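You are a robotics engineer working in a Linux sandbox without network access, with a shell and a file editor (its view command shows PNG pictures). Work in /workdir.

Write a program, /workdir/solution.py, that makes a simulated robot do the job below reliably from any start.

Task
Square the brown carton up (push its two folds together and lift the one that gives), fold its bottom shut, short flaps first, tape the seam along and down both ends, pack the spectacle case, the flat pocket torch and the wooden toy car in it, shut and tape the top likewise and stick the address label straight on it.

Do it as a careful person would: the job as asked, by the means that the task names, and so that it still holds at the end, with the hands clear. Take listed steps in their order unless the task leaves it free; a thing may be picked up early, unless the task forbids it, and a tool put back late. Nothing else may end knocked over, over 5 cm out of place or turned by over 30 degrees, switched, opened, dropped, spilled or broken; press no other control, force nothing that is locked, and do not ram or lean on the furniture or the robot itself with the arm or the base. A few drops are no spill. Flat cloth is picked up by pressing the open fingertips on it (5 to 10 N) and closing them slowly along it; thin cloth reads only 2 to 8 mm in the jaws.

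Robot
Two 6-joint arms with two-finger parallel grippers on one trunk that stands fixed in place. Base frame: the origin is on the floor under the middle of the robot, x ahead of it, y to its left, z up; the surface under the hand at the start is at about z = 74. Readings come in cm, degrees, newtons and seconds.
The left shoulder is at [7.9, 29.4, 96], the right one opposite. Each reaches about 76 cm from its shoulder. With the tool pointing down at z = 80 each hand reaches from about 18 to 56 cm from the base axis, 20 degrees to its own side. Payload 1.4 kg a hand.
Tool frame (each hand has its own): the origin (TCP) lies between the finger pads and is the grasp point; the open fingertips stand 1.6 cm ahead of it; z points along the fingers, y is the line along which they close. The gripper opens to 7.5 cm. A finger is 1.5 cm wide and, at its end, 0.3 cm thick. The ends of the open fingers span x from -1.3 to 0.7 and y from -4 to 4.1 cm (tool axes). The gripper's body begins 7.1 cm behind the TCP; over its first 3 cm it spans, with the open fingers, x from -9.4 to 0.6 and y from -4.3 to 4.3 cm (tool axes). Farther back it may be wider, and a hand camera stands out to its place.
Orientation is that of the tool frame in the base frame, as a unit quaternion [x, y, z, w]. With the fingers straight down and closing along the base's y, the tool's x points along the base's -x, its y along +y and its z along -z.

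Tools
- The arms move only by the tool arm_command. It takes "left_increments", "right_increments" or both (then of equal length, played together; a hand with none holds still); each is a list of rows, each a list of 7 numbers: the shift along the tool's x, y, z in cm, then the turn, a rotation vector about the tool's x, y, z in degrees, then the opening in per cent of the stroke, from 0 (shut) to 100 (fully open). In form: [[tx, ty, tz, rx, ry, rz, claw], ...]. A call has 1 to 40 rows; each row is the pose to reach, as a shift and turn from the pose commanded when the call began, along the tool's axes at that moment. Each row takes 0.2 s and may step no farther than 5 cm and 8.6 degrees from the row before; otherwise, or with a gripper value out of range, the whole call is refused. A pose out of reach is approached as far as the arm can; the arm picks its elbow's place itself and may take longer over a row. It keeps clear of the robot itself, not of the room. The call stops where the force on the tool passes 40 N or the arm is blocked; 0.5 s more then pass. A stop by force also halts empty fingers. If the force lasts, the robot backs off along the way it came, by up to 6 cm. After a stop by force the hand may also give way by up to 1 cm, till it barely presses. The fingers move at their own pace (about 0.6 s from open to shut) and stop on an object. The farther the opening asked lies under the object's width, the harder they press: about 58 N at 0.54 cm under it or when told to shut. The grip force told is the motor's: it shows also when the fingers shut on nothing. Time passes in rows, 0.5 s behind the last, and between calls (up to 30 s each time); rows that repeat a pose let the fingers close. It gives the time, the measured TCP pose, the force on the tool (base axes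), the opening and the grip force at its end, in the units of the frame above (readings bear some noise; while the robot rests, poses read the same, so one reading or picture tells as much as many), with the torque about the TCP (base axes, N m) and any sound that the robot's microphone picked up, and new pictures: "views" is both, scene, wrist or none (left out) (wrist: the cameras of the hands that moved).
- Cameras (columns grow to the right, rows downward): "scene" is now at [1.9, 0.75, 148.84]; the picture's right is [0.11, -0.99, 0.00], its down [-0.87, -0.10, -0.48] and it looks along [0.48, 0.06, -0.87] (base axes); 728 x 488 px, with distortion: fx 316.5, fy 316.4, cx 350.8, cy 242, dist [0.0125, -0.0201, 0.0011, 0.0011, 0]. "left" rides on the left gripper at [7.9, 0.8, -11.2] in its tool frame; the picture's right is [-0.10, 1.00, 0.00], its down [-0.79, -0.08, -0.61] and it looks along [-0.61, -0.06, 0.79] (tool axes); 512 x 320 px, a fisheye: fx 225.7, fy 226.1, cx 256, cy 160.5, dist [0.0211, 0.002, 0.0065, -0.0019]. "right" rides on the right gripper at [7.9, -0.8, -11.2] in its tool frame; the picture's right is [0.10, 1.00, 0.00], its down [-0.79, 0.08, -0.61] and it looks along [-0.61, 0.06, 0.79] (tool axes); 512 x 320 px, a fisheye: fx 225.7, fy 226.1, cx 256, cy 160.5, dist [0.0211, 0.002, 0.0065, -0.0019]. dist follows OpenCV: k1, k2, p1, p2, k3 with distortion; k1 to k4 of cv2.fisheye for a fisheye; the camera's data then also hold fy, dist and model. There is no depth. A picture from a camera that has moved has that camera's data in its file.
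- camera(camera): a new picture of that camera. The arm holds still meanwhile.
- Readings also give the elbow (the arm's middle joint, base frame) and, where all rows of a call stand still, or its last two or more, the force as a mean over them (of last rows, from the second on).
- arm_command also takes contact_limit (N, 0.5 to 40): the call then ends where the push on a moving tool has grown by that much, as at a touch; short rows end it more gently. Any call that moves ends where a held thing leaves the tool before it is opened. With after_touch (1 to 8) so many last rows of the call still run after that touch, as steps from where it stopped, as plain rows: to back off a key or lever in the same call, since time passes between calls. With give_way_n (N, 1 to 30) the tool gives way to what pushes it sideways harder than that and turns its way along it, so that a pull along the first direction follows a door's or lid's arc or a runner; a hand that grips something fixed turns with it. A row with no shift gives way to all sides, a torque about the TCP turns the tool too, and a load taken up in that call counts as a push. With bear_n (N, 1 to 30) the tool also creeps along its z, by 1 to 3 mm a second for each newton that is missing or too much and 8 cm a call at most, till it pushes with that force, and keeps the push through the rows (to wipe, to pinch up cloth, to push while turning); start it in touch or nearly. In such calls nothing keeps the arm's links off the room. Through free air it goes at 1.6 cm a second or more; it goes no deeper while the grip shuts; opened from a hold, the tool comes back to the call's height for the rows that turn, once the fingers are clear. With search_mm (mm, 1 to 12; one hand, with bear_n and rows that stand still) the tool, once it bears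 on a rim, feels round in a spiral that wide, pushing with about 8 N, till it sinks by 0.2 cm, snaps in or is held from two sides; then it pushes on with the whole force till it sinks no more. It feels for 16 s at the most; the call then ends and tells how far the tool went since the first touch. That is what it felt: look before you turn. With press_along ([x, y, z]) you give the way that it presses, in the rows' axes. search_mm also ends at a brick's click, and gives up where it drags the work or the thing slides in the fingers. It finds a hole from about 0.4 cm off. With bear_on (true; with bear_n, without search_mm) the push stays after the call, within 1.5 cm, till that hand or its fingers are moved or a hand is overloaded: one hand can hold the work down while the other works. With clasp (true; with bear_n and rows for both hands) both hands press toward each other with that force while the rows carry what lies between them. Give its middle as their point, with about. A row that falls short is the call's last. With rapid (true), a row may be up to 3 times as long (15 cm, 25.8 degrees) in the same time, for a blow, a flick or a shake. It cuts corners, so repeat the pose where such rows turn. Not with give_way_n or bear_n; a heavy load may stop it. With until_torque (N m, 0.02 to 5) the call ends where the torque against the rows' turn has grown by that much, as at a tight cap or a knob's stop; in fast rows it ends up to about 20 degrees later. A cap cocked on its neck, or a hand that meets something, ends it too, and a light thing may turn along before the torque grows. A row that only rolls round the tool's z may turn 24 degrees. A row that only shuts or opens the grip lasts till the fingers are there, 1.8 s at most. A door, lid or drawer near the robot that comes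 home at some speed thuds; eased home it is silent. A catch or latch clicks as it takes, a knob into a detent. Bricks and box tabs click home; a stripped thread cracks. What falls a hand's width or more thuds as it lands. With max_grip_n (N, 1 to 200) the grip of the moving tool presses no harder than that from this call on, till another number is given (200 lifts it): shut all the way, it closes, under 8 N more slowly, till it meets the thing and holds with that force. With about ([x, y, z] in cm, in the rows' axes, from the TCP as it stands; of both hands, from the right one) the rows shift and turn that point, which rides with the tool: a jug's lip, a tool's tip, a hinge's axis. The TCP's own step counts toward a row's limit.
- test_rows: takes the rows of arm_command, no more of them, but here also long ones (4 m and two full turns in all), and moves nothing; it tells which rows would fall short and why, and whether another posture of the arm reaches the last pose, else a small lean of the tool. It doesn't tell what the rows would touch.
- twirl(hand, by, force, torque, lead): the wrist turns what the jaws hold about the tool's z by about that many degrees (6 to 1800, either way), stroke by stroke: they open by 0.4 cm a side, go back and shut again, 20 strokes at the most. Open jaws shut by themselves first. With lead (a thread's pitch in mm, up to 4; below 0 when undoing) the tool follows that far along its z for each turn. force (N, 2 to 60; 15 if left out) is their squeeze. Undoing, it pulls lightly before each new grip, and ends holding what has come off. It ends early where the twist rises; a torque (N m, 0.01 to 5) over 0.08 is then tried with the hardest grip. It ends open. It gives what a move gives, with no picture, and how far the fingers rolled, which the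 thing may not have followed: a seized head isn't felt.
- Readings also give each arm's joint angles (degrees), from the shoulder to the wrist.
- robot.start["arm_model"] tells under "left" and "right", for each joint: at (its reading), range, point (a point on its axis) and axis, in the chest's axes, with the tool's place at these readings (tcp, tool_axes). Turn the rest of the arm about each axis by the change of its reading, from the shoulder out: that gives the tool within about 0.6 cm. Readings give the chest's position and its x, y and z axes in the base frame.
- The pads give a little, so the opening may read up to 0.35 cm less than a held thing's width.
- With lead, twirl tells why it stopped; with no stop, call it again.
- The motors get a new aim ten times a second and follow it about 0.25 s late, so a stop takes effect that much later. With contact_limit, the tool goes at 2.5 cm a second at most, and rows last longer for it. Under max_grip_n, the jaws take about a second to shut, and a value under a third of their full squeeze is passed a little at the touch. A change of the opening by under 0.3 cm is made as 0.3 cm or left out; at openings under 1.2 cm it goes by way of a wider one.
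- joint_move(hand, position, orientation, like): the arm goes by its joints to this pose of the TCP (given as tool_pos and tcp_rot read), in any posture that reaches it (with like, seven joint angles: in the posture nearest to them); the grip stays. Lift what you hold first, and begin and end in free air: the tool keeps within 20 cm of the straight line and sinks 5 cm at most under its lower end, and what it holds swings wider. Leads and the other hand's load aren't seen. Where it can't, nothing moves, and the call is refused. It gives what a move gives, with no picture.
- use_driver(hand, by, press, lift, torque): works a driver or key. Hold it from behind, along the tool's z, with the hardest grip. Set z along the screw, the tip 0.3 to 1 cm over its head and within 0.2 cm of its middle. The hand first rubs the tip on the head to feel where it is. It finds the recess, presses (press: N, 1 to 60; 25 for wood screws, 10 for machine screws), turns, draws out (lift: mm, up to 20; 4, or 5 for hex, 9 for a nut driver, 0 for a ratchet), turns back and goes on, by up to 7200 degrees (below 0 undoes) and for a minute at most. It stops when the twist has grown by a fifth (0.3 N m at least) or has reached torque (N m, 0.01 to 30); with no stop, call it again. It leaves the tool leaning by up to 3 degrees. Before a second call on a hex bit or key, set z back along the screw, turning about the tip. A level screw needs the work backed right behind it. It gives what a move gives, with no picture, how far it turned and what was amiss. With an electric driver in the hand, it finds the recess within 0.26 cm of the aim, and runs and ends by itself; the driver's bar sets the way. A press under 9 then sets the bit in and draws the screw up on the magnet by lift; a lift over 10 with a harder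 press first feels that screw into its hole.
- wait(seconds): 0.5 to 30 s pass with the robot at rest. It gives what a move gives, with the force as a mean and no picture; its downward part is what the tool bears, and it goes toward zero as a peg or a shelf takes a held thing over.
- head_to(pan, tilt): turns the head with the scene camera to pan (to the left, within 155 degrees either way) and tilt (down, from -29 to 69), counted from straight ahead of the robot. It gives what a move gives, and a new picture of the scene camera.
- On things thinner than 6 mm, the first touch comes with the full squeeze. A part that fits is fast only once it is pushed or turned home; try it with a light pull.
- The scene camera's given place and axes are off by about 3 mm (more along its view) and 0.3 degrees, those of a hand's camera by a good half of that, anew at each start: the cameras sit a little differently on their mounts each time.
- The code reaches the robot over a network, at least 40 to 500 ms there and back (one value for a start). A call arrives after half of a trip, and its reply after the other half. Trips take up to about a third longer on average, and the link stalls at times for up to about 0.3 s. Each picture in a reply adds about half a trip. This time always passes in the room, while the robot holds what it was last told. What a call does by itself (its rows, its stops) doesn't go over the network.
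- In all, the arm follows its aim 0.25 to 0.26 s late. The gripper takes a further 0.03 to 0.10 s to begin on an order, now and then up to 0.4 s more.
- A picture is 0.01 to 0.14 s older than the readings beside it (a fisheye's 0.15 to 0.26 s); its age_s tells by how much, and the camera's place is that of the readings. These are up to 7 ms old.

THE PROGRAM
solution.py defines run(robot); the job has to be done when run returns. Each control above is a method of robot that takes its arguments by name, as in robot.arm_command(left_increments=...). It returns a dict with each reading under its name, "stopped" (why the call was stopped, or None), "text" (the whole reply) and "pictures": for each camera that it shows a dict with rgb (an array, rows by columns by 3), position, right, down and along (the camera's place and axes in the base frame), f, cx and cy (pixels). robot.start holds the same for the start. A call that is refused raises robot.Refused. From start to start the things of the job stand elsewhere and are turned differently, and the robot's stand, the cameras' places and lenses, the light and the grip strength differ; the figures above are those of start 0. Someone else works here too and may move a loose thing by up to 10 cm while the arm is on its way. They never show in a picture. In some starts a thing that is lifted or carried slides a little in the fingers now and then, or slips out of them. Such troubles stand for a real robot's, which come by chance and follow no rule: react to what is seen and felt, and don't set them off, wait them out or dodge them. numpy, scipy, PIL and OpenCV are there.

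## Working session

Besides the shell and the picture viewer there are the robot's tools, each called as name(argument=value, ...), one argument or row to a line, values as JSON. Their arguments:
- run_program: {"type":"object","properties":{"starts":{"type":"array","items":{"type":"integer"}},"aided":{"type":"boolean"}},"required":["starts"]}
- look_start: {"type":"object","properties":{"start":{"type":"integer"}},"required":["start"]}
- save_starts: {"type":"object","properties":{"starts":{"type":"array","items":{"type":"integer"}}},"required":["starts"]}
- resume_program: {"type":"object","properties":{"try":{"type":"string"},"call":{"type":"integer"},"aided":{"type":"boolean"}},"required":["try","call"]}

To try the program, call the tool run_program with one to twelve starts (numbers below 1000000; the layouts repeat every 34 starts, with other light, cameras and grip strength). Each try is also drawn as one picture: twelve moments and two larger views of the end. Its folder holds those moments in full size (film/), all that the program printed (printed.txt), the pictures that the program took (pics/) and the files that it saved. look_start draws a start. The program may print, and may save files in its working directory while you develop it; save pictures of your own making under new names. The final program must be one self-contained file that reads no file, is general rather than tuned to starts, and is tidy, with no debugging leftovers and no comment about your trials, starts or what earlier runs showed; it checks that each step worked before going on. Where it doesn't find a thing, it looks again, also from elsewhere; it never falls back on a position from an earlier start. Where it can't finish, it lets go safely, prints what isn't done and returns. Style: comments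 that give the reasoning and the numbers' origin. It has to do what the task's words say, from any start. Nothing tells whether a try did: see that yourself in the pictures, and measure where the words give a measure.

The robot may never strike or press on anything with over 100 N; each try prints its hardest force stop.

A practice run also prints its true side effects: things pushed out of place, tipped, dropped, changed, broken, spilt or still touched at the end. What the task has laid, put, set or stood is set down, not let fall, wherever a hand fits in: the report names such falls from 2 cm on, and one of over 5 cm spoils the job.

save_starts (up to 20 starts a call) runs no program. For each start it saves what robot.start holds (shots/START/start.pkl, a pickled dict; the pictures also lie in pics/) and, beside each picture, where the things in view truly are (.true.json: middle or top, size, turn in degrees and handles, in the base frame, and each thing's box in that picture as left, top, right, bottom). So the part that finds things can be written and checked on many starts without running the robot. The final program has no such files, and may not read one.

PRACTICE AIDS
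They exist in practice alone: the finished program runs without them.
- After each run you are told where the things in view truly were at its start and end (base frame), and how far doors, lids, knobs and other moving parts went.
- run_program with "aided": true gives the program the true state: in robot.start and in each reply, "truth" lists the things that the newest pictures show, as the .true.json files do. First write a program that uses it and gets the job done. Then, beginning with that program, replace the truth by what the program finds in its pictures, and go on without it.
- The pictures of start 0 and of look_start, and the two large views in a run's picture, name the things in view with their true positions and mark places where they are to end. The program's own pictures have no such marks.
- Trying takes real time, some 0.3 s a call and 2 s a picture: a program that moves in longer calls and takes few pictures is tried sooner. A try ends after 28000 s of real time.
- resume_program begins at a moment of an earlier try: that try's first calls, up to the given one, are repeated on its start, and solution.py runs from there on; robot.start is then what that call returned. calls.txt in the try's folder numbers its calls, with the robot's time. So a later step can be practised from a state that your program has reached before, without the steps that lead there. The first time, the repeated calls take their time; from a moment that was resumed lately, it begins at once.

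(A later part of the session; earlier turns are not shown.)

```bash
cd /workdir && sed -n 140,177p src/model.py; sed -n 1,40p src/arms.py; cat src/see.py
```

```text
                    middle = crease + edge * FLAP / 2 + face * CARD / 2
                    found.append(Block(pose(middle, frame(face, x=along)), (length, FLAP, CARD)))
        return found

    def panels(self):
        """The corners of each wall, open flap and shut end."""
        found = []
        for k in range(4):
            p, along, out, length = self.side(k)
            ends = np.outer((-1, 1), along * length / 2)
            found.append(np.vstack([p + out * CARD + ends + e * self.axis * HEIGHT / 2 for e in (1, -1)]))
            for end, angles in ((1, self.upper), (-1, self.lower)):
                if angles is not None:
                    crease, edge, face = self.flap(k, angles[k], end)
                    found.append(np.vstack([crease + face * CARD + ends * 0.97 + r * edge for r in (0, FLAP)]))
        walls = np.vstack(found[::len(found) // 4])
        for end, angles in ((1, self.upper), (-1, self.lower)):
            if angles is None:
                found.append(walls[end * (walls - self.middle) @ self.axis > 0] + end * CARD * self.axis)
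        return found

    def moved(self, shift=0 * Z, yaw=0.0):
        return self.but(T=shifted(turned(self.T, Z, yaw, self.middle), shift))

    def resting(self, above=0.0):
        """The same carton with its lowest point on the table, or so far above it."""
        return self.moved((TABLE + above - np.vstack(self.panels())[:, 2].min()) * Z)

    def hull(self):
        """Solid blocks round the body and round the flaps of each end, for moves through free air."""
        found = [Block(self.T, (LENGTH + 2 * CARD + WIDTH * abs(cos(self.shear)), WIDTH + 2 * CARD, HEIGHT))]
        for end, angles in ((1, self.upper), (-1, self.lower)):
            if angles is not None:
                height = FLAP * max(0.05, max(cos(a) for a in angles))
                wider = 2 * FLAP * max(0, sin(-min(angles)))
                size = (2 * found[0].half[0] + wider, 2 * found[0].half[1] + wider, height)
                found.append(Block(self.T @ pose([0, 0, end * (HEIGHT + height) / 2]), size))
        return found


# ---------------------------------------------------------------- moving
class Failed(Exception):
    """A step did not work and the job cannot go on."""


class Stopped(Failed):
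    """A move ended early, for the hand met something."""


class Slipped(Stopped):
    """A move ended early, for the hand lost what it held."""


class Missed(Failed):
    """A thing was not where the hand went for it."""


def differ(A, B, shift, turn):
    """Whether two poses are more than so many centimetres or degrees apart."""
    return max(np.divide(gap(A, B), (shift, turn))) > 1


def other(hand):
    return HANDS[hand == "left"]


def tip_at(p, R):
    """The tool pose that has the finger ends at p."""
    return pose(p - R @ TIP, R)


def pointing(p, pitch, azimuth, roll=0):
    """Finger ends at p, pointing down by pitch. With no roll the jaws are level and the camera is below."""
    z = heading(azimuth) * cos(pitch) - Z * sin(pitch)
    return tip_at(p, frame(z, y=heading(azimuth + 90)) @ rot(Z, roll))


def drawn_back(T, by):


# ---------------------------------------------------------------- seeing
# Colours as log(red / green) and log(blue / green), less those of the table. That cancels the
# light and the camera's cast: what is left varies by about 0.03.
TINTS = {"table": (0, 0), "card": (0.4, -0.16), "tape": (0.6, -0.5), "red": (0.98, 0.28), "blue": (-0.22, 0.55),
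         "lime": (-0.6, -0.5), "grey": (0.17, 0.17), "floor": (0.7, 0)}


def log_colours(rgb):
    c = np.log(cv2.GaussianBlur(rgb, (0, 0), 0.8).astype(np.float32) + 4)
    return np.dstack([c[..., 0] - c[..., 1], c[..., 2] - c[..., 1], c[..., 1]])


def table_colour(rgb):
    """The colour of the dull green table, or None if hardly any of it shows."""
    c = log_colours(rgb)
    green = (np.abs(c[..., 0] + 0.18) < 0.15) & (np.abs(c[..., 1] + 0.3) < 0.2)
    return np.median(c[green], 0) if green.mean() > 0.03 else None


def corners(block):
    return apply(block.T, np.array(list(itertools.product((-1, 1), repeat=3))) * block.half)


def prism(T, outline, low, high):
    """The points of an outline in the xy plane of T, at two heights."""
    return apply(T, [[x, y, z] for x, y in outline for z in (low, high)])


def oblong(length, width, round_by=0.0):
    return [(i * (length / 2 - a), j * (width / 2 - b)) for i in (-1, 1) for j in (-1, 1)
            for a, b in ((round_by, 0), (0, round_by))]


def circle(x, y, radius):
    return [(x + radius * cos(a), y + radius * sin(a)) for a in range(0, 360, 20)]


def lying(x, y, yaw):
    return pose([x, y, TABLE], rot(Z, yaw))


def grown(mask, by):
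    return cv2.dilate(mask.astype(np.uint8), cv2.getStructuringElement(cv2.MORPH_ELLIPSE, (2 * by + 1,) * 2)) > 0


class Sight(View):
    """A view whose pixels are sorted by colour. Things are found by fitting their outlines to these."""

    def __init__(self, pic, table, tcp=None):
        super().__init__(pic)
        self.tcp = tcp  # of the hand that carries the camera
        c = log_colours(self.rgb) - table
        self.light = c[..., 2]
        self.kinds = np.argmin([np.hypot(c[..., 0] - a, c[..., 1] - b) for a, b in TINTS.values()], 0)
        # The fingers are so dark that their tint means nothing.
        self.kinds[self.light < -2.0] = list(TINTS).index("grey")

    def mask(self, *names):
        return np.isin(self.kinds, [list(TINTS).index(name) for name in names])

    def draw(self, solids, window=None, zoom=1):
        """The silhouette of convex solids, each given by its points, within a window (x, y, width, height)."""
        x, y, w, h = window or (0, 0, *self.kinds.shape[::-1])
        canvas = np.zeros((h * zoom, w * zoom), np.uint8)
        px = ((self.project(np.vstack(solids)) - (x, y) + 0.5) * zoom - 0.5) * 16
        for part in np.split(px.round().astype(np.int32), np.cumsum([len(s) for s in solids])[:-1]):
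            cv2.fillConvexPoly(canvas, cv2.convexHull(part), 1, shift=4)
        return canvas

    def behind(self, spheres, margin=1.5):
        """The pixels that these balls may cover."""
        cube = np.array([unit(d) for d in itertools.product((-1, 0, 1), repeat=3) if any(d)])
        ahead = [b for b in spheres if (b[:3] - self.T[:3, 3]) @ self.T[:3, 2] > b[3] + margin]
        return self.draw([b[:3] + (b[3] + margin) * cube for b in ahead]) > 0 if ahead else self.kinds < 0

    def blobs(self, mask, z, least):
        """The middles, on the level z, of the three largest patches that cover at least so many square cm."""
        _, _, stats, middles = cv2.connectedComponentsWithStats(mask.astype(np.uint8))
        found = []
        for i in 1 + np.argsort(-stats[1:, 4])[:3]:
            p = self.on_plane(middles[i], z * Z)[0]
            if stats[i, 4] * (np.linalg.norm(p - self.T[:3, 3]) / self.K[0, 0]) ** 2 > least:
                found.append(p)
        return found

    def fit(self, score, solids, starts, spread):
        """The parameters whose silhouette gathers the most score (1 for the thing, -1 against it, 0 unknown).

        The search begins at the best of the starts; what the picture leaves open stays there. Also gives
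        the shares of the silhouette that speak for it and against it.
        """
        score, spread = score.astype(np.float32), np.asarray(spread, float)
        start = np.asarray(max(starts, key=lambda p: score[self.draw(solids(*p)) > 0].sum()), float)
        window = cv2.boundingRect(grown(self.draw(solids(*start)), 25).astype(np.uint8))
        x, y, w, h = window
        if not w:
            return start, 0.0, 1.0
        zoom = 3 if w * h < 12000 else 2
        fine = cv2.resize(score[y:y + h, x:x + w], None, fx=zoom, fy=zoom)

        def loss(p):
            inside = self.draw(solids(*p), window, zoom)
            return 5 * np.sum(((p - start) / spread) ** 2) - cv2.mean(fine, inside)[0] * cv2.countNonZero(inside) / zoom**2

        best = start
        for size in (1, -0.5, 0.25):
            simplex = np.vstack([best, best + np.diag(spread * size)])
            options = dict(initial_simplex=simplex, xatol=0.05, fatol=0.5, maxfev=70 * len(start))
            best = minimize(loss, best, method="Nelder-Mead", options=options).x
        inside = fine[self.draw(solids(*best), window, zoom) > 0]
        return (best, np.mean(inside > 0.5), np.mean(inside < -0.5)) if len(inside) else (start, 0.0, 1.0)

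    def search(self, score, solids, seeds, yaws, least, long=False):
        """The pose on the table of a thing whose solids(pose) lie round one of the seeds, or None.

        A hand is tilted by some degrees against its reading. To its camera the table then seems tilted, which would
        misplace a long thing by 3 cm if it were not fitted too.
        """
        def seen(x, y, yaw, *tilt):
            T = lying(x, y, yaw)
            return solids(pose(self.tcp, from_rotvec([*tilt, 0])) @ shifted(T, -self.tcp) if tilt else T)

        count = 5 if long and self.fisheye else 3
        # The seed of a long thing is off if the picture's edge cuts it.
        shifts = (0, -2.5, 2.5) if long else (0,)
        for p in seeds:
            starts = [(p[0] + x, p[1] + y, yaw, 0, 0)[:count] for x in shifts for y in shifts for yaw in yaws]
            found, share, against = self.fit(score, seen, starts, (2, 2, 12, 3, 3)[:count])
            if share > least and against < max(0.12, 0.25 * share):
                return lying(*found[:3])
        return None

    def dark_line(self, T, length, piece, ground):
        """The sharpest dark line that runs along x within 3 cm of the origin of T, with such ground on both sides.
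        Gives its y, and by how much the best piece of it is darker."""
        xs, ys = np.arange(-length / 2, length / 2, 0.25), np.arange(-3.8, 3.8, 0.1)
        px = self.project(apply(T, [[x, y, 0] for x in xs for y in ys])).reshape(len(xs), len(ys), 2).astype(np.float32)
        light, ground = (cv2.remap(image.astype(np.float32), px, None, cv2.INTER_LINEAR) for image in (self.light, ground))
        depth = (np.minimum(light[:, :-16], light[:, 16:]) - light[:, 8:-8]) * (ground[:, :-16] * ground[:, 16:] > 0.99)
        depth = cv2.blur(depth, (3, 4 * piece), borderType=cv2.BORDER_CONSTANT).max(0)
        return ys[8 + depth.argmax()], depth.max()

    def table(self):
        """The outline of the table top in the base frame."""
        solid = cv2.morphologyEx(self.mask("table").astype(np.uint8), cv2.MORPH_OPEN, np.ones((7, 7)))
        hull = cv2.convexHull(cv2.findNonZero(solid))
        return cv2.convexHull(self.on_plane(hull[:, 0], TABLE * Z)[:, :2].astype(np.float32))


# The things to pack: colour and size.
GOODS = {"spectacle case": ("red", (14.8, 5.2, 3.4)), "wooden toy car": ("lime", (9.6, 4.9, 3.8)),
         "flat pocket torch": ("blue", (10.0, 5.0, 3.0))}


def good_solids(name, T):
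    length, width, height = GOODS[name][1]
    if name == "wooden toy car":  # a low body between the wheels, with a cabin on it
        return [prism(T, oblong(9.2, 3.2), 1.0, 2.3), prism(T, oblong(3.4, 2.8), 2.3, height - 0.2)]
    return [prism(T, oblong(length, width, 0.7), 0.4, height - 0.4)]


def find_good(name, sight, allowed):
    # Closing the mask fills the highlights in, which are as pale as the table.
    own = ~grown(~grown(sight.mask(GOODS[name][0]) & allowed, 3), 3)
    seeds = sight.blobs(own, TABLE + 2, 12)
    return sight.search(own * 1.0 - (sight.mask("table") & ~own), partial(good_solids, name), seeds, range(0, 180, 15), 0.45)


# The tape gun's frame has its origin in the roller, x from the handle toward the roller, y to the side
# of the roll, and z along the roller. Sizes from the pictures.
ROLLER, ROLL, ROLL_RADIUS, HANDLE_Y, GUN_HALF = 1.2, vec(-10.45, 5.75, 0), 5.3, 3.2, 2.9
GUN_WEIGHT, GUN_MIDDLE = 4.5, vec(-13, 4.5, 0)


def gun_solids(G):
    handle = [(x - 23.05, y + HANDLE_Y) for x, y in oblong(13.1, 2.2)]
    return [prism(G, circle(*ROLL[:2], ROLL_RADIUS), -2.45, 2.45), prism(G, handle, -1.6, 1.6)]


def gun_blocks(G):
    return [Block(G @ pose([-8, 5, 0]), (18, 12.5, 5.8)), Block(G @ pose([-23, HANDLE_Y, 0]), (13, 2.4, 3.4))]


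def find_gun(sight, allowed):
    own = sight.mask("tape", "blue") & allowed
    from_roll = pose(GUN_HALF * Z - ROLL)
    seeds = sight.blobs(sight.mask("tape") & allowed, TABLE + 4, 15)
    T = sight.search(own * 1.0 - sight.mask("table"), lambda T: gun_solids(T @ from_roll), seeds, range(0, 360, 10), 0.6, True)
    return None if T is None else T @ from_roll


def flat_solids(T):
    return [prism(T, oblong(LENGTH + WIDTH, HEIGHT + 2 * FLAP - 0.3), 0.1, 1.1)]


def find_flat_carton(sight, allowed):
    """The middle of the flat carton, with x along its walls toward the robot's right."""
    own = sight.mask("card") & allowed
    seeds = sight.blobs(own, TABLE + 1, 300)
    return sight.search(own * 1.0 - sight.mask("table"), flat_solids, seeds, range(-170, -9, 10), 0.5)


# The label, with x toward its yellow head, lies on top of its feeder and juts out at the other end.
LABEL, FEEDER = (11.4, 7.6), (11.8, 12.0, 7.5)


def label_solids(T):
    return [prism(T, oblong(*LABEL), 0, 0)]


def feeder_blocks(label):
    return [Block(label @ pose([2.6, 0, -FEEDER[2] / 2]), FEEDER), Block(label, (*LABEL, 0.2))]


def find_label(sight, allowed):
    z = TABLE + FEEDER[2]
    white = sight.mask("grey") & (sight.light > 0.15) & allowed
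    head = sight.mask("tape") & grown(white, 6)
    # Closing the mask fills the print in.
    own = ~grown(~grown(white | head, 3), 3)
    for p in sight.blobs(head, z, 2):
        def solids(T):
            return [prism(T @ pose([-4.7, 0, 0]), oblong(*LABEL), FEEDER[2], FEEDER[2])]
        T = sight.search(own * 2.0 - 1, solids, [p], range(0, 360, 10), 0.85)
        if T is not None:
            return T @ pose([-4.7, 0, FEEDER[2]])
    return None


# The leaflet stands like a roof, with x pointing away from the robot: its width, front foot, ridge and back foot.
LEAFLET, FOOT, RIDGE, BACK = 42.0, vec(-10.4, 0, 0), vec(5.3, 0, 26.5), vec(8.9, 0, 0)


def leaflet_solids(T):
    return [apply(T, [p + side * LEAFLET / 2 * Y for side in (-1, 1) for p in (FOOT, RIDGE, BACK)])]


def leaflet_blocks(T):
    return [Block(T @ pose((p + RIDGE) / 2, frame(RIDGE - p, y=Y)), (0.6, LEAFLET, np.linalg.norm(RIDGE - p)))
            for p in (FOOT, BACK)]


def find_leaflet(sight, allowed):
    own = (sight.mask("grey") & (sight.light > 0.1) | sight.mask("card", "tape")) & allowed
    seeds = sight.blobs(own, TABLE + 3, 150)
    return sight.search(own * 1.0 - sight.mask("table"), leaflet_solids, seeds, range(-40, 41, 10), 0.1)


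def upright_blocks(size, T):
    return [Block(T @ pose(size[2] / 2 * Z), size)]


# For each thing: how it is found, its outline for the cameras and its room for the arms. They are looked
# for in this order, since the later ones share colours with the earlier ones.
Kind = namedtuple("Kind", "find solids blocks")
KINDS = {"carton": Kind(find_flat_carton, flat_solids, partial(upright_blocks, (LENGTH + WIDTH, HEIGHT + 2 * FLAP, 1.2))),
         "tape gun": Kind(find_gun, gun_solids, gun_blocks),
         **{name: Kind(partial(find_good, name), partial(good_solids, name), partial(upright_blocks, size))
            for name, (_, size) in GOODS.items()},
         "leaflet": Kind(find_leaflet, leaflet_solids, leaflet_blocks),
         "label": Kind(find_label, label_solids, feeder_blocks)}
```

```bash
cd /workdir && cat src/steps1.py src/steps7.py
```

```text
# ---------------------------------------------------------------- keeping track
# Both arms turned out to the sides, and head poses (pan, tilt). From the first, the whole table shows.
PARKED = {hand: chain(hand, vec(yaw, -5, 5, 80, 0, 0))[0] for hand, yaw in zip(HANDS, (82, -82))}
HEAD_POSES = [(-12, 58), (20, 55), (-40, 55), (-12, 40)]
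OPEN = 7.5
LOOSE = [*GOODS, "tape gun"]


class Job(Arms):
    """The arms, and what is known about the things on the table."""

    def __init__(self, robot):
        super().__init__(robot)
        self.places, self.colours, self.head = {}, {}, None
        self.held, self.packed = {}, set()  # by hand: a loose thing, the grip on it and where it was taken
        self.outline = self.carton = self.bench = self.gun_home = None
        self.label_grip, self.label_laid = None, False
        self.reserved = np.zeros((0, 4))  # balls round what the coming moves will sweep over

    def put(self, name, T):
        self.places[name], self.blocks[name] = T, KINDS[name].blocks(T)
        if name == "carton":
            self.walls = []

    def remove(self, name):
        self.places.pop(name, None)
        self.blocks.pop(name, None)

    def put_carton(self, carton):
        self.remove("carton")
        self.carton, self.blocks["carton"], self.walls = carton, carton.hull(), carton.blocks()

    def reserve(self, spheres=np.zeros((0, 4))):
        self.reserved = spheres[spheres[:, 2] - spheres[:, 3] < TABLE + 8]

    def others(self, *names):
        return [block for name, blocks in self.blocks.items() if name not in names for block in blocks]

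    def inside_edge(self, points):
        """How far the points all are within the table's edge."""
        return min(cv2.pointPolygonTest(self.outline, (float(p[0]), float(p[1])), True) for p in points)

    def pinching(self, hand):
        return CARD / 3 < self.width(hand) < 1

    def back_off(self, hand):
        """Draws a hand back along its fingers till it is clear of the carton, and in from a full stretch."""
        for _ in range(4):
            T = self.at(hand)
            goals = [shifted(drawn_back(T, 5.5), up * Z - inward * outward(hand, T)) for inward in (0, 1.5, 3) for up in (1.5, 0)]
            with contextlib.suppress(Stopped):
                self.move(hand, max(goals, key=lambda goal: min(5, solve(hand, goal)[1])), step=1.2)
            if room(self.body(hand), self.blocks.get("carton", ())) > 0:
                return

    def park(self, *hands):
        for hand in hands:
            if differ(self.aim[hand], self.at(hand), 2, 8):
                # The hand still bears on something.
                self.move(hand, shifted(self.at(hand), 5 * Z))
            if gap(self.aim[hand], PARKED[hand])[0] > 1:
                self.travel(hand, PARKED[hand])

    def look(self, camera="scene", head=HEAD_POSES[0]):
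        if camera == "scene" and head != self.head:
            reply, self.head = self.call("head_to", pan=head[0], tilt=head[1]), head
        else:
            reply = self.call("camera", camera=camera)
        pic = reply["pictures"][camera]
        colour = table_colour(pic["rgb"])
        if colour is not None:
            self.colours[camera] = colour
        if not self.colours:
            raise Failed("cannot see the table")
        colour = self.colours.get(camera, next(iter(self.colours.values())))
        return Sight(pic, colour, self.at(camera)[:3, 3] if camera in HANDS else None)

    def find(self, name, sight):
        """Looks for a thing where no other one is known to be. Tells whether it showed."""
        known = self.places.get(name)
        if sight.fisheye:
            allowed = sight.draw([prism(known, circle(0, 0, 32), 0, 0)]) > 0
        else:
            allowed = grown(sight.draw([prism(pose(TABLE * Z), self.outline[:, 0], 0, 0)]), 3)
        solids = [solid for n, T in self.places.items() if n != name for solid in KINDS[n].solids(T)]
        if solids:
            allowed &= ~grown(sight.draw(solids), 3)
        T = KINDS[name].find(sight, allowed)
        if T is not None:
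            # The goods are the same from either end: keep the end that was meant.
            turn = 180 if name in GOODS and known is not None and T[:3, 0] @ known[:3, 0] < 0 else 0
            self.put(name, T @ pose(0 * Z, rot(Z, turn)))
        return T is not None

    def review(self, sight):
        """Finds again the things that have been moved, so that the table shows where they lay. True if none has."""
        outlines = {name: sight.draw(KINDS[name].solids(T)) > 0 for name, T in self.places.items() if name in LOOSE}
        moved = [name for name, outline in outlines.items() if (outline & sight.mask("table")).sum() > 0.4 * outline.sum()]
        for name in moved:
            self.find(name, sight)
        return not moved

    def search(self, *names):
        """Looks for things with the head, from pose to pose and with the free arms out of the way."""
        self.park(*[hand for hand in HANDS if hand not in self.held])
        for head in HEAD_POSES:
            sight = self.look(head=head)
            if self.outline is None:
                self.outline = sight.table()
            names = [name for name in names if not self.find(name, sight)]
            if not names:
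                return
        raise Failed("cannot find the " + ", ".join(names))

    def printed(self, sight):
        """The leaflet's pixels. Its drawings have the card's colour."""
        return grown(sight.draw(KINDS["leaflet"].solids(self.places["leaflet"])), 2)

    def fit_carton(self, sight, guess, shear, around):
        """Fits the carton's place on the table, and its shear within so many degrees. None if it doesn't fit."""
        def model(x, y, yaw, more=0):
            return guess.but(shear=guess.shear + more).moved(vec(x, y, 0), yaw).resting()

        hidden = sight.behind(np.vstack([self.body(hand) for hand in HANDS]), 0.7) & ~sight.mask("table")
        # The goods and the label show amid the card.
        card = sight.mask("card", "tape")
        hidden |= sight.mask("red", "blue", "lime") | binary_fill_holes(card)
        if self.label_grip or self.label_laid:
            hidden |= grown(sight.mask("grey") & (sight.light > 0.1), 2) & ~sight.mask("table")
        score = np.where(card, ~self.printed(sight), -1.0 * ~hidden)
        shifts = np.linspace(-around, around, 2 * int(around / 2.5) + 1)
        shears = [(more,) for more in np.linspace(-shear, shear, 5)] if shear else [()]
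        starts = [(x, y, 0, *more) for x in shifts for y in shifts for more in shears]
        found, share, against = sight.fit(score, lambda *p: model(*p).panels(), starts, (2, 2, 8, 10)[:len(starts[0])])
        drawn = sight.draw(model(*found).panels())
        known = [solid for name, T in self.places.items() for solid in KINDS[name].solids(T)]
        beside = (sight.mask("card") & grown(drawn, 20) & ~grown(drawn | sight.draw(known), 2)).sum() / drawn.sum()
        bare = sight.mask("table")[drawn > 0].mean()
        if TRACE > 1: print("      fit %.2f %.2f %.3f %.3f" % (share, against, beside, bare))
        # Deep shade inside is not of the card's colour either, so a snug outline will also do.
        fits = against < 0.08 and beside < 0.06 or against < 0.25 and beside + bare < 0.06
        return model(*found) if share > 0.25 and fits else None

    def see_carton(self, guess, shear=0):
        """Looks for the carton near the guess and then up to 10 cm from it, each time from three head poses."""
        for around, head in itertools.product((1.5, 10), HEAD_POSES[:3]):
            sight = self.look(head=head)
            self.review(sight)
            carton = self.fit_carton(sight, guess, shear, around)
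            if carton:
                self.put_carton(carton)
                return carton
        return None


def footing(job, place, overhang):
    """How well the carton stands there: away from the feeder and the leaflet, and not farther over the table's edge."""
    body = Block(place @ pose(10 * Z), (LENGTH + 0.7, WIDTH + 0.7, 20))
    free = room(body.balls(), job.blocks["label"] + job.blocks["leaflet"])
    return min(free, 6) + 2 * min(job.inside_edge(corners(body)) + overhang, 0)


def choose_bench(job):
    """Where the carton is to stand for folding and packing.

    By the joints' ranges, both hands can pinch its flaps if its seam heads -57 degrees through (46, -23). Nearer to the
    robot, the seam has to be farther right and more across, or the left hand would meet the robot's stand.
    """
    def place(nearer, aside, turn):
        return lying(46 - nearer, -23 - 0.13 * nearer * abs(nearer) + aside, -57 - 0.8 * nearer - 0.17 * nearer ** 2 + turn)

    def worth(nearer, aside, turn):
        return footing(job, place(nearer, aside, turn), -1) - 0.25 * abs(nearer) - 0.3 * abs(aside) - 0.2 * abs(turn)

    return place(*max(itertools.product(range(-3, 7), (-4, -2, 0, 2, 4), (-5, 0, 5)), key=lambda choice: worth(*choice)))


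def taping_place(job):
    """Around (42.5, -19.5) and with a heading of -48 degrees, the gun reaches both ends and the arms pass each other."""
    return max((lying(42.5 + x, -19.5 + y, -48) for x in (-2, 0, 1.5, 3) for y in (-3, 0, 2)),
               key=lambda T: footing(job, T, 2) - 0.5 * math.dist(T[:2, 3], (42.5, -19.5)))


def bench_room(job):
    """The part of the table that the carton takes up at the bench, with room for shearing it and for the tape gun."""
    return Block(job.bench @ pose(-1.5 * X), (41, 23, 40))


# ---------------------------------------------------------------- the job
def survey(job):
    job.search(*KINDS)
    job.bench = choose_bench(job)


def form_carton(job):
    if "carton" in job.places:
        square_up(job)
    job.park("right")
    stand_up(job)
    set_square(job)


def drop_flap(job, hand):
    """Opens a pinch on a flap, which springs back halfway. A finger may be under it, so the jaws open only a little."""
    carton = job.carton
    if carton and carton.upper:
        k = min(range(4), key=lambda k: math.dist(job.tip(hand), carton.on_flap(k, carton.upper[k], FLAP / 2)))
        job.carton = carton.folded(k, carton.upper[k] / 2)
    job.jaws(hand, 2.0)


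def free_hands(job):
    """Lets go of the carton, takes the hands away and lays down what they hold. A label stays in the fingers."""
    for hand in HANDS:
        with contextlib.suppress(Stopped):
            if hand in job.held:
                job.move(hand, shifted(job.at(hand), 3 * Z), step=1.2)
            elif job.pinching(hand):
                drop_flap(job, hand)
    for hand in sorted(HANDS, key=lambda h: h in job.held):
        if room(job.body(hand), job.others()) < 0:
            job.back_off(hand)
        if hand in job.held and job.width(hand) > 1.2:
            set_down(job, hand)
        elif hand in job.held:
            let_go(job, hand)
        job.park(hand)


def take_stock(job):
    """Looks again for all that can have moved."""
    job.reserve()
    if "carton" in job.places:
        has_opened(job)
    else:
        see_again(job, 0 if job.carton.shear == 90 else 20)
    job.search(*[name for name in LOOSE if name not in job.packed])


STEPS = [("find the things", survey), ("square the carton up", form_carton),
         ("fold the bottom shut", shut_end), ("tape the bottom", tape_seam),
         ("turn the carton over", turn_over), ("pack the goods", pack),
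         ("fold the top shut", shut_end), ("tape the top", tape_seam),
         ("stick the label on", stick_label)]


def attempt(job, step, tries=3):
    """A step goes on from the state that it finds. So after any trouble it is begun again, with free hands and a new look."""
    for again in range(tries):
        try:
            if again and job.bench is not None:
                free_hands(job)
                take_stock(job)
            step(job)
            return True
        except Exception as trouble:
            print("Trouble:", trouble)
            if TRACE: where(trouble)
    return False


def do_job(job):
    undone = [what for what, _ in itertools.dropwhile(lambda entry: attempt(job, entry[1]), STEPS)]
    attempt(job, free_hands)
    if job.gun_home is not None and not attempt(job, return_gun):
        undone.append("lay the tape gun back")
    attempt(job, free_hands)
    print("Not done: " + "; ".join(undone) if undone else "The carton is packed, taped and labelled.")
```

```bash
cd /workdir && cat src/steps2.py
```

```text
# ---------------------------------------------------------------- loose things
HOVER = 4.5  # the finger ends then pass 2 cm over the tallest of the goods


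def good_grip(end, lean, along=0.0, side=0.0):
    """The hand across a thing's width, leaning toward one end, with the finger ends 1.1 cm over the table."""
    R = rot(X, side) @ frame(vec(end * sin(lean), 0, -cos(lean)), x=-end * X)
    return pose([-end * along, 0, 1.1 + 1.6 * cos(lean) + 0.6 * sin(abs(lean)) + 2 * sin(abs(side))], R)


def gun_grip(lean, along, flip, side=0.0):
    """The hand on the gun's handle, leaning toward the roller. With flip -1 the camera is on the roller's side."""
    return pose([along, HANDLE_Y, -0.3 + sin(abs(side))], rot(X, side) @ frame(vec(sin(lean), 0, -cos(lean)), y=flip * Y))


# Only with this grip, near the roll and with the camera forward, does the wrist reach all along the seam.
TAPING_GRIP = gun_grip(20, -19.5, -1)


def come_down(T):
    return [shifted(T, HOVER * Z), T]


def take(job, name, plan, widths, force):
    """Picks a thing up and gives the hand and its grip, which plan(place) chooses.

    The hand's own camera has the last word, as the thing may have been moved and the hand is not quite where it reads.
    """
    from_afar, fresh = job.places[name], False
    for _ in range(6):
        place = job.places[name]
        hand, grip = plan(place)
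        job.opening[hand] = OPEN
        job.travel(hand, come_down(place @ grip)[0])
        if not job.find(name, job.look(hand)) and not fresh:
            job.search(name)
            moved, from_afar, fresh = differ(job.places[name], from_afar, 1, 5), job.places[name], True
            if not moved:
                job.put(name, place)
            continue
        fresh = False
        over, goal = come_down(job.places[name] @ grip)
        planned, margin = (min(solve(hand, T)[1] for T in come_down(low)) for low in (place @ grip, goal))
        if differ(goal, place @ grip, 2.5, 15) or margin < min(4, planned - 3):
            continue
        job.settle({hand: over}, turn=True)
        job.move(hand, job.ahead(hand, goal), step=1.2)
        job.settle({hand: goal}, 0.4)
        job.jaws(hand, 0, max_grip_n=force)
        if widths[0] < job.width(hand) < widths[1]:
            job.held[hand] = name, grip, job.places[name]
            job.remove(name)
            job.load[hand] = filled(KINDS[name].blocks(inv(grip) @ pose(0 * Z)))
            return hand, grip
        let_go(job, hand)
    raise Failed("cannot get hold of the " + name)


def let_go(job, hand, opening=OPEN, rise=HOVER + 1):
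    job.held.pop(hand, None)
    job.load[hand] = job.load[hand][:0]
    job.jaws(hand, opening, max_grip_n=200)
    if rise:
        job.move(hand, shifted(job.aim[hand], rise * Z))


def set_down(job, hand, place=None, grip=None):
    """Lays a held thing at a place, or else back where it was."""
    name, old_grip, old_place = job.held[hand]
    place, grip = old_place if place is None else place, old_grip if grip is None else grip
    over, goal = come_down(place @ grip)
    job.travel(hand, over, step=3, turn=6)
    job.move(hand, shifted(goal, 1.2 * Z), step=1.5)
    job.move(hand, shifted(job.ahead(hand, goal), -0.1 * Z), step=0.6, hold=1)
    let_go(job, hand)
    job.put(name, place)
    job.park(hand)


def again_if_lost(step):
    """Repeats a step with a loose thing if that slipped out of the fingers, once it is found again."""
    def repeated(job, name, *args):
        for left in range(3, -1, -1):
            try:
                return step(job, name, *args)
            except Slipped:
                if not left or not job.held:
                    raise
                let_go(job, *job.held, rise=2)
                job.search(name)
    return repeated


def good_grips(job, name, place, hand, upright=False):
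    """The grips with which a hand can take a good there, the best first, each with its score."""
    found = []
    choices = [(0, 6), [0], [0]] if upright else [(0, 15, 30, 42, 50), np.linspace(0, GOODS[name][1][0] / 2 - 2, 3), (0, -12, 12)]
    for end, lean, along, side in itertools.product((1, -1), *choices):
        grip, cost = good_grip(end, lean, along, side), 0.015 * lean + 0.3 * along + 0.08 * abs(side)
        score = min(2.0, job.rate(hand, come_down(place @ grip), OPEN, [name], floor=-3)) - cost
        if score > -4:
            found.append(Plan(score, hand, grip))
    return sorted(found, key=lambda plan: -plan.score)


def take_good(job, name, plan):
    width = GOODS[name][1][1]
    # The car's body is 1.7 cm narrower than its wheels.
    hand, grip = take(job, name, plan, (width - 2.3, width + 0.7), 35)
    job.move(hand, shifted(job.aim[hand], HOVER * Z), step=1.5)
    return hand, grip


def out_of_the_way(job, name, place):
    """How far a thing at this place is from the room that the work needs."""
    spheres = filled(KINDS[name].blocks(place))
    free = room(spheres, [bench_room(job)])
    return min(free, apart(spheres, job.reserved) - 1) if len(job.reserved) and free > -9 else free


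def lies_clear(job, name, place):
    """The gun's handle may jut out over the table's edge, for the gun rests on its roll."""
    blocks = KINDS[name].blocks(place)
    return job.inside_edge(corners(blocks[0])) > 1.5 and room(filled(blocks), job.others(name)) > 2


def moving_plan(job, name, wanted, pull=0.0):
    """The hand, the grip and the nearest free spot that is wanted(place) for one of the goods.

    With a pull, spots count for less as they lie beyond 43 cm from the right shoulder.
    """
    def cost(i):
        return 0.015 * math.dist(spots[i][:2, 3], start[:2, 3]) + pull * max(0, math.dist(spots[i][:2, 3], BASE["right"][:2]) - 43)

    start, best = job.places[name], Plan(-99.0, None, None)
    spots = [lying(*spot) for spot in itertools.product(range(22, 62, 3), range(-9, 52, 3), range(0, 360, 30))]
    suits = lru_cache(None)(lambda i: lies_clear(job, name, spots[i]) and wanted(spots[i]))
    for score, hand, grip in sorted((plan for hand in HANDS for plan in good_grips(job, name, start, hand)[:6]),
                                    key=lambda plan: -plan.score):
        if score > best.score + 0.5:
            plan = job.choose(hand, lambda i: solve(hand, spots[i] @ grip)[1] > 3 and suits(i) and come_down(spots[i] @ grip),
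                              [range(len(spots))], cost, enough=2.0, opening=OPEN, skip=[name],
                              mates=job.shapes(other(hand), [PARKED[other(hand)]] * 2))
            if min(score, plan.score) > best.score:
                best = Plan(min(score, plan.score), (hand, grip), spots[plan.choice[0]])
    return best


@again_if_lost
def move_good(job, name, *wishes):
    """If something is moved meanwhile, the chosen spot may be taken, and the good goes back where it was."""
    plans = []

    def plan(place):
        plans.append(feasible(moving_plan(job, name, *wishes), "move the " + name, -4))
        job.park(other(plans[-1].choice[0]))
        return plans[-1].choice

    hand, grip = take_good(job, name, plan)
    job.travel(hand, come_down(plans[-1].way @ grip)[0], step=3, turn=6)
    quiet = job.review(job.look())
    set_down(job, hand, plans[-1].way if quiet else None)
    job.search(*[name] if quiet else [good for good in GOODS if good in job.places])


def gun_at(x, y, yaw):
    """The lying gun whose handle is gripped at (x, y)."""
    return lying(x, y, yaw) @ pose([19.5, -HANDLE_Y, GUN_HALF])


def take_gun(job, plan):
    """The place from which the gun is first taken is its home. The head tells that better than the hand's camera."""
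    places = []

    def noted(place):
        places.append(place)
        return "right", plan(place)

    take(job, "tape gun", noted, (1.6, 3.0), 200)
    if job.gun_home is None:
        job.gun_home = places[-1]
    job.move("right", shifted(job.aim["right"], (HOVER + 1) * Z), step=1.5)


@again_if_lost
def move_gun(job, name, goals):
    """Lays the gun at the first of the goals that the hand reaches well, with a grip that suits both places.

    Where the handle lies across the arm's reach, the hand has to lean sideways; the jaws then turn the gun with them.
    """
    plans = []

    def plan(place):
        def way(i, lean, along, flip, first, last):
            return come_down(place @ gun_grip(lean, along, flip, first)) + come_down(goals[i] @ gun_grip(lean, along, flip, last))

        def cost(i, lean, along, flip, first, last):
            return 0.1 * i + 0.01 * abs(lean - 20) - 0.15 * (along + 21) + 0.06 * (abs(first) + abs(last))

        choices = [range(len(goals)), range(-10, 51, 10), (-21, -24, -26), (1, -1), (0, -9, 9, -18, 18, -28), (0, -8, 8)]
        plans.append(feasible(job.choose("right", way, choices, cost, enough=1.5, opening=OPEN, skip=[name]), "move the tape gun"))
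        return gun_grip(*plans[-1].choice[1:5])

    take_gun(job, plan)
    i, lean, along, flip, _, last = plans[-1].choice
    set_down(job, "right", goals[i], gun_grip(lean, along, flip, last))


def gun_ready(job):
    """The spot nearest to the gun, out of the way, where it can be taken with the taping grip."""
    start = (job.places["tape gun"] @ TAPING_GRIP)[:2, 3]

    def way(*place):
        gun = gun_at(*place)
        good = solve("right", gun @ TAPING_GRIP)[1] > 4 and lies_clear(job, "tape gun", gun)
        good = good and out_of_the_way(job, "tape gun", gun) > 1.5
        return good and come_down(gun @ TAPING_GRIP) + come_down(gun @ gun_grip(30, -21, 1))

    return job.choose("right", way, [range(20, 50, 2), range(-78, -44, 2), range(-20, 91, 10)], enough=2.0, opening=OPEN,
                      cost=lambda x, y, yaw: 0.02 * math.dist((x, y), start) + 0.005 * abs(yaw), skip=["tape gun"])


def room_for_taping_grip(job, gun):
    return job.rate("right", come_down(gun @ TAPING_GRIP), OPEN, ["tape gun"])


def ready_gun(job):
    """Moves the gun out of the way and within reach of the taping grip, unless it lies so."""
    gun = job.places["tape gun"]
    if out_of_the_way(job, "tape gun", gun) < 0 or room_for_taping_grip(job, gun) < 0.6:
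        spot = gun_at(*feasible(gun_ready(job), "lay the tape gun ready").choice)
        move_gun(job, "tape gun", [spot])


def make_room(job):
    """Moves aside the loose things that are in the way. Tells whether there were any."""
    names = [name for name in LOOSE if name in job.places and out_of_the_way(job, name, job.places[name]) < 0]
    for name in sorted(names, key=lambda n: -job.places[n][1, 3]):
        if name in GOODS:
            move_good(job, name, lambda place: out_of_the_way(job, name, place) > 2.5)
        else:
            ready_gun(job)
    return bool(names)


def return_gun(job):
    """Lays the gun back where it was, or as near to that as the hand reaches."""
    home, middle = job.gun_home, apply(job.gun_home, GUN_MIDDLE)
    nearer = -outward("right", pose(middle))
    for tries, leeway in enumerate((2, 3.2, 3.6, 4.2)):
        job.search("tape gun")
        if not differ(job.places["tape gun"] @ pose(GUN_MIDDLE), home @ pose(GUN_MIDDLE), leeway, 5.5 * leeway):
            return
        if tries < 3:
            move_gun(job, "tape gun", [shifted(turned(home, Z, turn, middle), by * nearer)
                                       for by in (0, 1.2, 2.4) for turn in (0, -8, -16)])
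    raise Failed("the tape gun is not back in its place")
```

```bash
cd /workdir && sed -n 1,300p src/steps3.py
```

```text
# ---------------------------------------------------------------- forming the carton
# Angle of the short walls and the squeeze (N) at it, which falls as the walls get a lever. Past 100 degrees a wall
# would meet the left hand.
SQUEEZE = [(2, 24), (4, 24), (7, 23), (15, 16), (22, 12), (35, 8), (50, 6), (70, 4), (90, 4), (102, 4)]
SPRUNG = 45  # about where the walls spring back to
OUTWARD = {"left": -1, "right": 1}


def on_its_side(flat, shear):
    """The flat carton with its short walls raised, on the long wall that was under."""
    right = flat[:3, 0]
    T = pose(flat[:3, 3] + (cos(shear) - 1) * WIDTH / 2 * right, frame(cross(right, Z), x=right))
    return Carton(T, shear).resting()


def at_fold(hand, flat, slope, angle=2, force=0.0, outside=0.0, height=0.7):
    """The closed finger ends against a fold, pressing toward the other one. The right fold rises with the angle.

    The hand's slope is its tilt away from the carton, its lean toward the robot, a half turn or none, and how much nearer
    to the robot than the fold's middle it is. A leaning hand rolls, so that the lowest corner of its finger ends leads.
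    """
    tilt, lean, roll, nearer = slope
    out = OUTWARD[hand] * flat[:3, 0]
    middle = flat[:3, 3] - nearer * flat[:3, 1] + height * Z
    p = middle + ((LENGTH + WIDTH) / 2 + outside) * out
    push = -force * cos(angle / 2) * out
    if hand == "right":
        p = p + WIDTH * (out * (cos(angle) - cos(2)) + Z * (sin(angle) - sin(2)))
        push = force * unit(middle - (LENGTH + WIDTH) / 2 * out - p)
    else:
        p = p + np.clip(angle - 50, 0, 40) / 80 * Z
        tilt += max(0, angle - 100 + 0.75 * (90 - 2 * tilt)) * 0.4
    R = frame(-Z * cos(tilt) - out * sin(tilt), x=-flat[:3, 1]) @ rot(Z, roll + OUTWARD[hand] * min(lean, 20))
    return loaded(hand, tip_at(p, rot(flat[:3, 0], lean) @ R), (push, p))


def hardest(hand, flat, slope):
    """The hardest squeeze that a hand can give. The robot takes an arm for blocked if a joint lags by over 22 degrees."""
    resting, pressing = (solve(hand, at_fold(hand, flat, slope, 2, force))[0] for force in (0, 20))
    return 20 * 19.5 / np.abs(pressing - resting).max()


def folds_plan(job, stages, skip=()):
    """Slopes with which both hands can follow the carton through stages of its flat place, the angle and the force.

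    If they only slide it, the hands may stand more upright, and they may be at the flaps' edges too.
    """
    def way(hand, tilt, lean, roll, nearer):
        slope = tilt, lean, roll, nearer
        if lean and roll or opens and hardest(hand, stages[0][0], slope) < 25:
            return None
        if all(solve(hand, at_fold(hand, flat, slope, *stage))[1] > 2 for flat, *stage in stages):
            return (come_down(at_fold(hand, stages[0][0], slope, outside=2.8))
                    + [at_fold(hand, flat, slope, angle) for flat, angle, _ in stages])

    def cost(tilt, lean, roll, nearer):
        # At a lean of 50 degrees the hand's camera is as low as the finger ends.
        return 0.04 * abs(tilt - tilts[0]) + 0.015 * lean + 0.06 * max(0, lean - 40) + 0.3 * nearer / places[-1]

    opens = stages[-1][1] > 2
    tilts, places = ((28, 20, 36), (0, 3)) if opens else ((15, 25, 35), (0, 5, 10))
    best = Plan(-99.0, None, None)
    for nearer in places:
        if best.score < 0.8:
            plan = job.choose_both(way, [tilts, range(0, 51, 10), (0, 180), [nearer]], opening=0, enough=2.0, cost=cost,
                                   skip=["carton", *skip])
            best = max(best, plan, key=lambda entry: entry.score)
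    return best


def feel_table(job, plan):
    """Brings the finger ends down beside the folds and gives the height that they read on the table."""
    flat = job.places["carton"]
    for hand in HANDS:
        job.opening[hand] = 0
        job.travel(hand, shifted(plan.way[hand][0], Z))
    sight = job.look()
    if not job.review(sight) or not job.find("carton", sight) or differ(job.places["carton"], flat, 1.2, 4):
        raise Missed("something has moved")
    job.put("carton", flat)
    # The finger ends can be 2 cm higher or lower than they read.
    job.glide(**{h: [job.ahead(h, shifted(plan.way[h][1], 1.8 * Z))] for h in HANDS}, step=1)
    return {h: tip[2] - TABLE for h, tip in job.feel(HANDS, -Z, farthest=5.2).items()}


class Squeeze:
    """Both hands on the folds of the flat carton.

    Pushed at its outer corners the carton is at dead centre, and only a push at the creases between the two layers opens
    it. These lie 0.35 and 0.9 cm over the table. So the hands' height is put right again and again as the wrists bend.
    """

    def __init__(self, job, plan, heights):
        self.job, self.slopes, self.flat, self.angle = job, plan.choice, job.places["carton"], 2
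        felt = feel_table(job, plan)
        # A leaning hand that drags on the table digs in, so the hands keep above it till they have met the folds.
        job.glide(**{h: [shifted(job.aim[h], Z)] for h in HANDS})
        self.height = {h: felt[h] + max(above, 0.35) for h, above in zip(HANDS, heights)}
        self.outside, self.lift = dict.fromkeys(HANDS, 2.2), dict.fromkeys(HANDS, 0.3)
        self.level(0)
        # The command for a push lies higher than the fold, so the hands must touch before they push.
        for outside in np.arange(1.9, -2.5, -0.45):
            self.outside = dict.fromkeys(HANDS, outside)
            self.level(0, 0.8)
            if self.slack() < -1.1:
                self.outside = {h: outside + self.behind(h) for h in HANDS}
                self.height = {h: felt[h] + above for h, above in zip(HANDS, heights)}
                return
        raise Stopped("the fingers do not meet the folds")

    def unloaded(self, hand):
        return apply(at_fold(hand, self.flat, self.slopes[hand], self.angle, 0, self.outside[hand], self.height[hand]), TIP)

    def behind(self, hand):
        return OUTWARD[hand] * self.flat[:3, 0] @ (self.job.tip(hand) - self.unloaded(hand))

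    def slack(self):
        """How much nearer to each other the finger ends are than they should be."""
        return -sum(map(self.behind, HANDS))

    def follow(self, stages, **options):
        # Each newton bends the hand down by 0.013 cm more than it reads.
        self.job.glide(**{h: [at_fold(h, self.flat, self.slopes[h], angle, force, self.outside[h],
                                      self.height[h] + self.lift[h] + 0.013 * force) for angle, force in stages]
                          for h in HANDS}, **options)
        self.angle = stages[-1][0]

    def level(self, force, share=1.0):
        self.follow([(self.angle, force)], step=0.7)
        for h in HANDS:
            self.lift[h] += np.clip(share * (self.unloaded(h)[2] + 0.013 * force - self.job.tip(h)[2]), -0.4, 0.4)

    def hold(self, force):
        self.level(force)
        if self.slack() > 1 + force / 12:
            raise Stopped("a finger has slid over its fold")

    def carry(self, goal, force, up):
        """Takes the carton to another place, so far above the table."""
        self.height = {h: z + up for h, z in self.height.items()}
        for self.flat in [self.flat] * (up > 0) + slide_way(self.flat, goal):
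            self.job.put("carton", self.flat)
            self.hold(force)
        self.height = {h: z - up for h, z in self.height.items()}


def leave_folds(job, flat):
    rise = Z - 0.3 * X * (flat[0, 3] > 42)  # far out, the hands don't reach straight up
    job.glide(**{h: [shifted(job.aim[h], 3 * OUTWARD[h] * flat[:3, 0] + up * rise) for up in (1.5, 7)] for h in HANDS})


def slide_way(flat, goal, count=0):
    return [blend(flat, goal, t) for t in np.linspace(0, 1, count or 1 + steps(flat, goal, 2.5, 5))]


def sliding(flat, goal):
    return [(place, 2, 5) for place in slide_way(flat, goal, 4)]


def opening(flat, goal):
    return ([(flat, *SQUEEZE[0])] + [(place, *SQUEEZE[3]) for place in slide_way(flat, goal, 3)]
            + [(goal, *stage) for stage in SQUEEZE[6::3]] + [(goal, 80, 4), (goal, SPRUNG, 0)])


def slide_carton(job, goal):
    """Slides the flat carton between the finger ends, which just clear the table."""
    plan = feasible(folds_plan(job, sliding(job.places["carton"], goal)), "slide the carton")
    squeeze = Squeeze(job, plan, (0.35, 0.6))
    squeeze.carry(goal, 3.5, 0)
    squeeze.level(0)


def open_carton(job, goal, height, harder):
    """Squeezes the two folds together and lifts the right one on its arc. Once the folds have opened a little they are
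    grooves that hold the finger ends, and the carton can be carried by them to where it is wanted next."""
    flat = job.places["carton"]
    squeeze = Squeeze(job, feasible(folds_plan(job, opening(flat, goal)), "reach the carton's folds"), (0.15, height))
    limit = min(31, *[hardest(hand, flat, slope) for hand, slope in squeeze.slopes.items()])
    stages = [(angle, min(limit, force * harder)) for angle, force in SQUEEZE]
    for share in (0.3, 0.55, 0.8, 1):
        squeeze.hold(share * stages[0][1])
    squeeze.follow(stages[:4], step=1)
    if differ(flat, goal, 1, 3):
        squeeze.carry(goal, stages[3][1], 1.0)
    squeeze.follow(stages[3:7], step=1)
    # At 50 degrees, a carton that has come up flat keeps the hands 3.7 cm farther apart.
    if squeeze.slack() < -1.5:
        return squeeze.follow([(35, 6), (20, 6), (7, 6), (2, 5), (2, 0)], step=1)
    squeeze.follow(SQUEEZE[7:], step=1)
    job.call("wait", seconds=8)
    squeeze.follow([(90, 3), (70, 2), (55, 1), (SPRUNG, 0)], step=1.5)


def choose_places(job):
    """Where to leave the opened carton for standing it up, and whether to slide it there before opening it.

    The nearer it has to lie to the robot, the more it must be turned to the left hand, which takes it by a flap.
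    The loose things are taken to be away, and the room that all this takes is reserved.
    """
    def goals():
        yield flat
        grid = [lying(x, y, yaw) for x, y, yaw in itertools.product(range(35, 51, 3), range(-34, -1, 4), range(-130, -69, 10))
                if yaw < -100 + 4 * (x - 39)]
        good = lying(48, -20, -85), lying(41, -30, -120)
        yield from sorted(grid, key=lambda T: min((0.6 * vec(*gap(T, flat)) + gap(T, G)) @ vec(1, 0.3) for G in good))
        # In a tight spot, the best place of the grid is improved by small steps.
        for step in [sign * step for step in np.diag([1, 2, 4]) for sign in (1, -1)] * 3:
            if best[1] is not None and best[0] < 0:
                yield lying(*vec(*best[1][:2, 3], bearing(best[1][:3, 0])) + step)

    flat, fixed, best = job.places["carton"], job.others("carton", *LOOSE), (-99, None)
    for goal in goals():
        free = 2 if goal is flat else room(filled(KINDS["carton"].blocks(goal)), fixed)
        if free < max(0.3, best[0] + 0.7):
            continue
        cartons = carton_way(job, on_its_side(goal, SPRUNG), LOOSE)
        stand = stand_plan(job, cartons, LOOSE)
        for slide in (False, True)[:1 + (goal is not flat)]:
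            score, ways = min(free - 0.7, stand.score + 0.5), [("left", stand.way)]
            for stages in [opening(goal, goal), sliding(flat, goal)] if slide else [opening(flat, goal)]:
                if score > best[0]:
                    plan = folds_plan(job, stages, LOOSE)
                    score, ways = min(score, plan.score + 1 - 0.6 * slide), ways + list((plan.way or {}).items())
            if score > best[0]:
                best = (score, goal, slide, cartons, ways)
            if best[0] > 0.8:
                break
        if best[0] > 0.8:
            break
    if best[1] is None:
        raise Failed("found no place to open the carton")
    _, goal, slide, cartons, ways = best
    swept = [KINDS["carton"].blocks(T) for T in slide_way(flat, goal)] + [carton.blocks() for carton in cartons]
    job.reserve(np.vstack([*map(filled, swept), *(b for hand, way in ways for b in job.shapes(hand, way, 0))]))
    return goal, slide


def has_opened(job):
    """Looks whether the carton is a lying tube or still flat."""
    flat = job.places["carton"]
    if job.see_carton(on_its_side(flat, 25), shear=23) and job.carton.shear > 18:
        return True
    job.put("carton", flat)
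    job.search("carton")
    return False


def square_up(job):
    """If the carton stays flat, the right hand meets its fold higher next time and squeezes harder. If it slides over the
    fold, it meets it lower. The two steps differ, so that no height comes twice."""
    height, harder, planned_for = 1.1, 1.1, None
    for _ in range(16):
        if planned_for is None or differ(job.places["carton"], planned_for, 1, 3):
            planned_for, (goal, slide) = job.places["carton"], choose_places(job)
        if make_room(job):
            continue
        try:
            if slide:
                slide_carton(job, goal)
            else:
                open_carton(job, goal, height, harder)
                height, harder = height + 0.11, min(1.3, harder + 0.1)
        except Missed:
            job.search("carton", *LOOSE)
            continue
        except Stopped:
            height = max(0.7, height - 0.15)
        leave_folds(job, job.places["carton"])
        if has_opened(job):
            return job.reserve()
    raise Failed("the carton did not open")


def see_again(job, shear=0):
    if not job.see_carton(job.carton, shear):
        raise Failed("lost sight of the carton")
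    return job.carton


def still_there(job, shear=0):
    before = job.carton
    return not differ(see_again(job, shear).T, before.T, 1.5, 5)


def again_if_missed(step):
    """Repeats a step if the carton turns out to be elsewhere before the hand has done anything to it."""
    def repeated(job, *args):
        for _ in range(4):
            try:
                return step(job, *args)
            except Missed:
                pass
        return step(job, *args)
    return repeated


def arrive(job, hand, opening, T, shear=0):
    job.opening[hand] = opening
```

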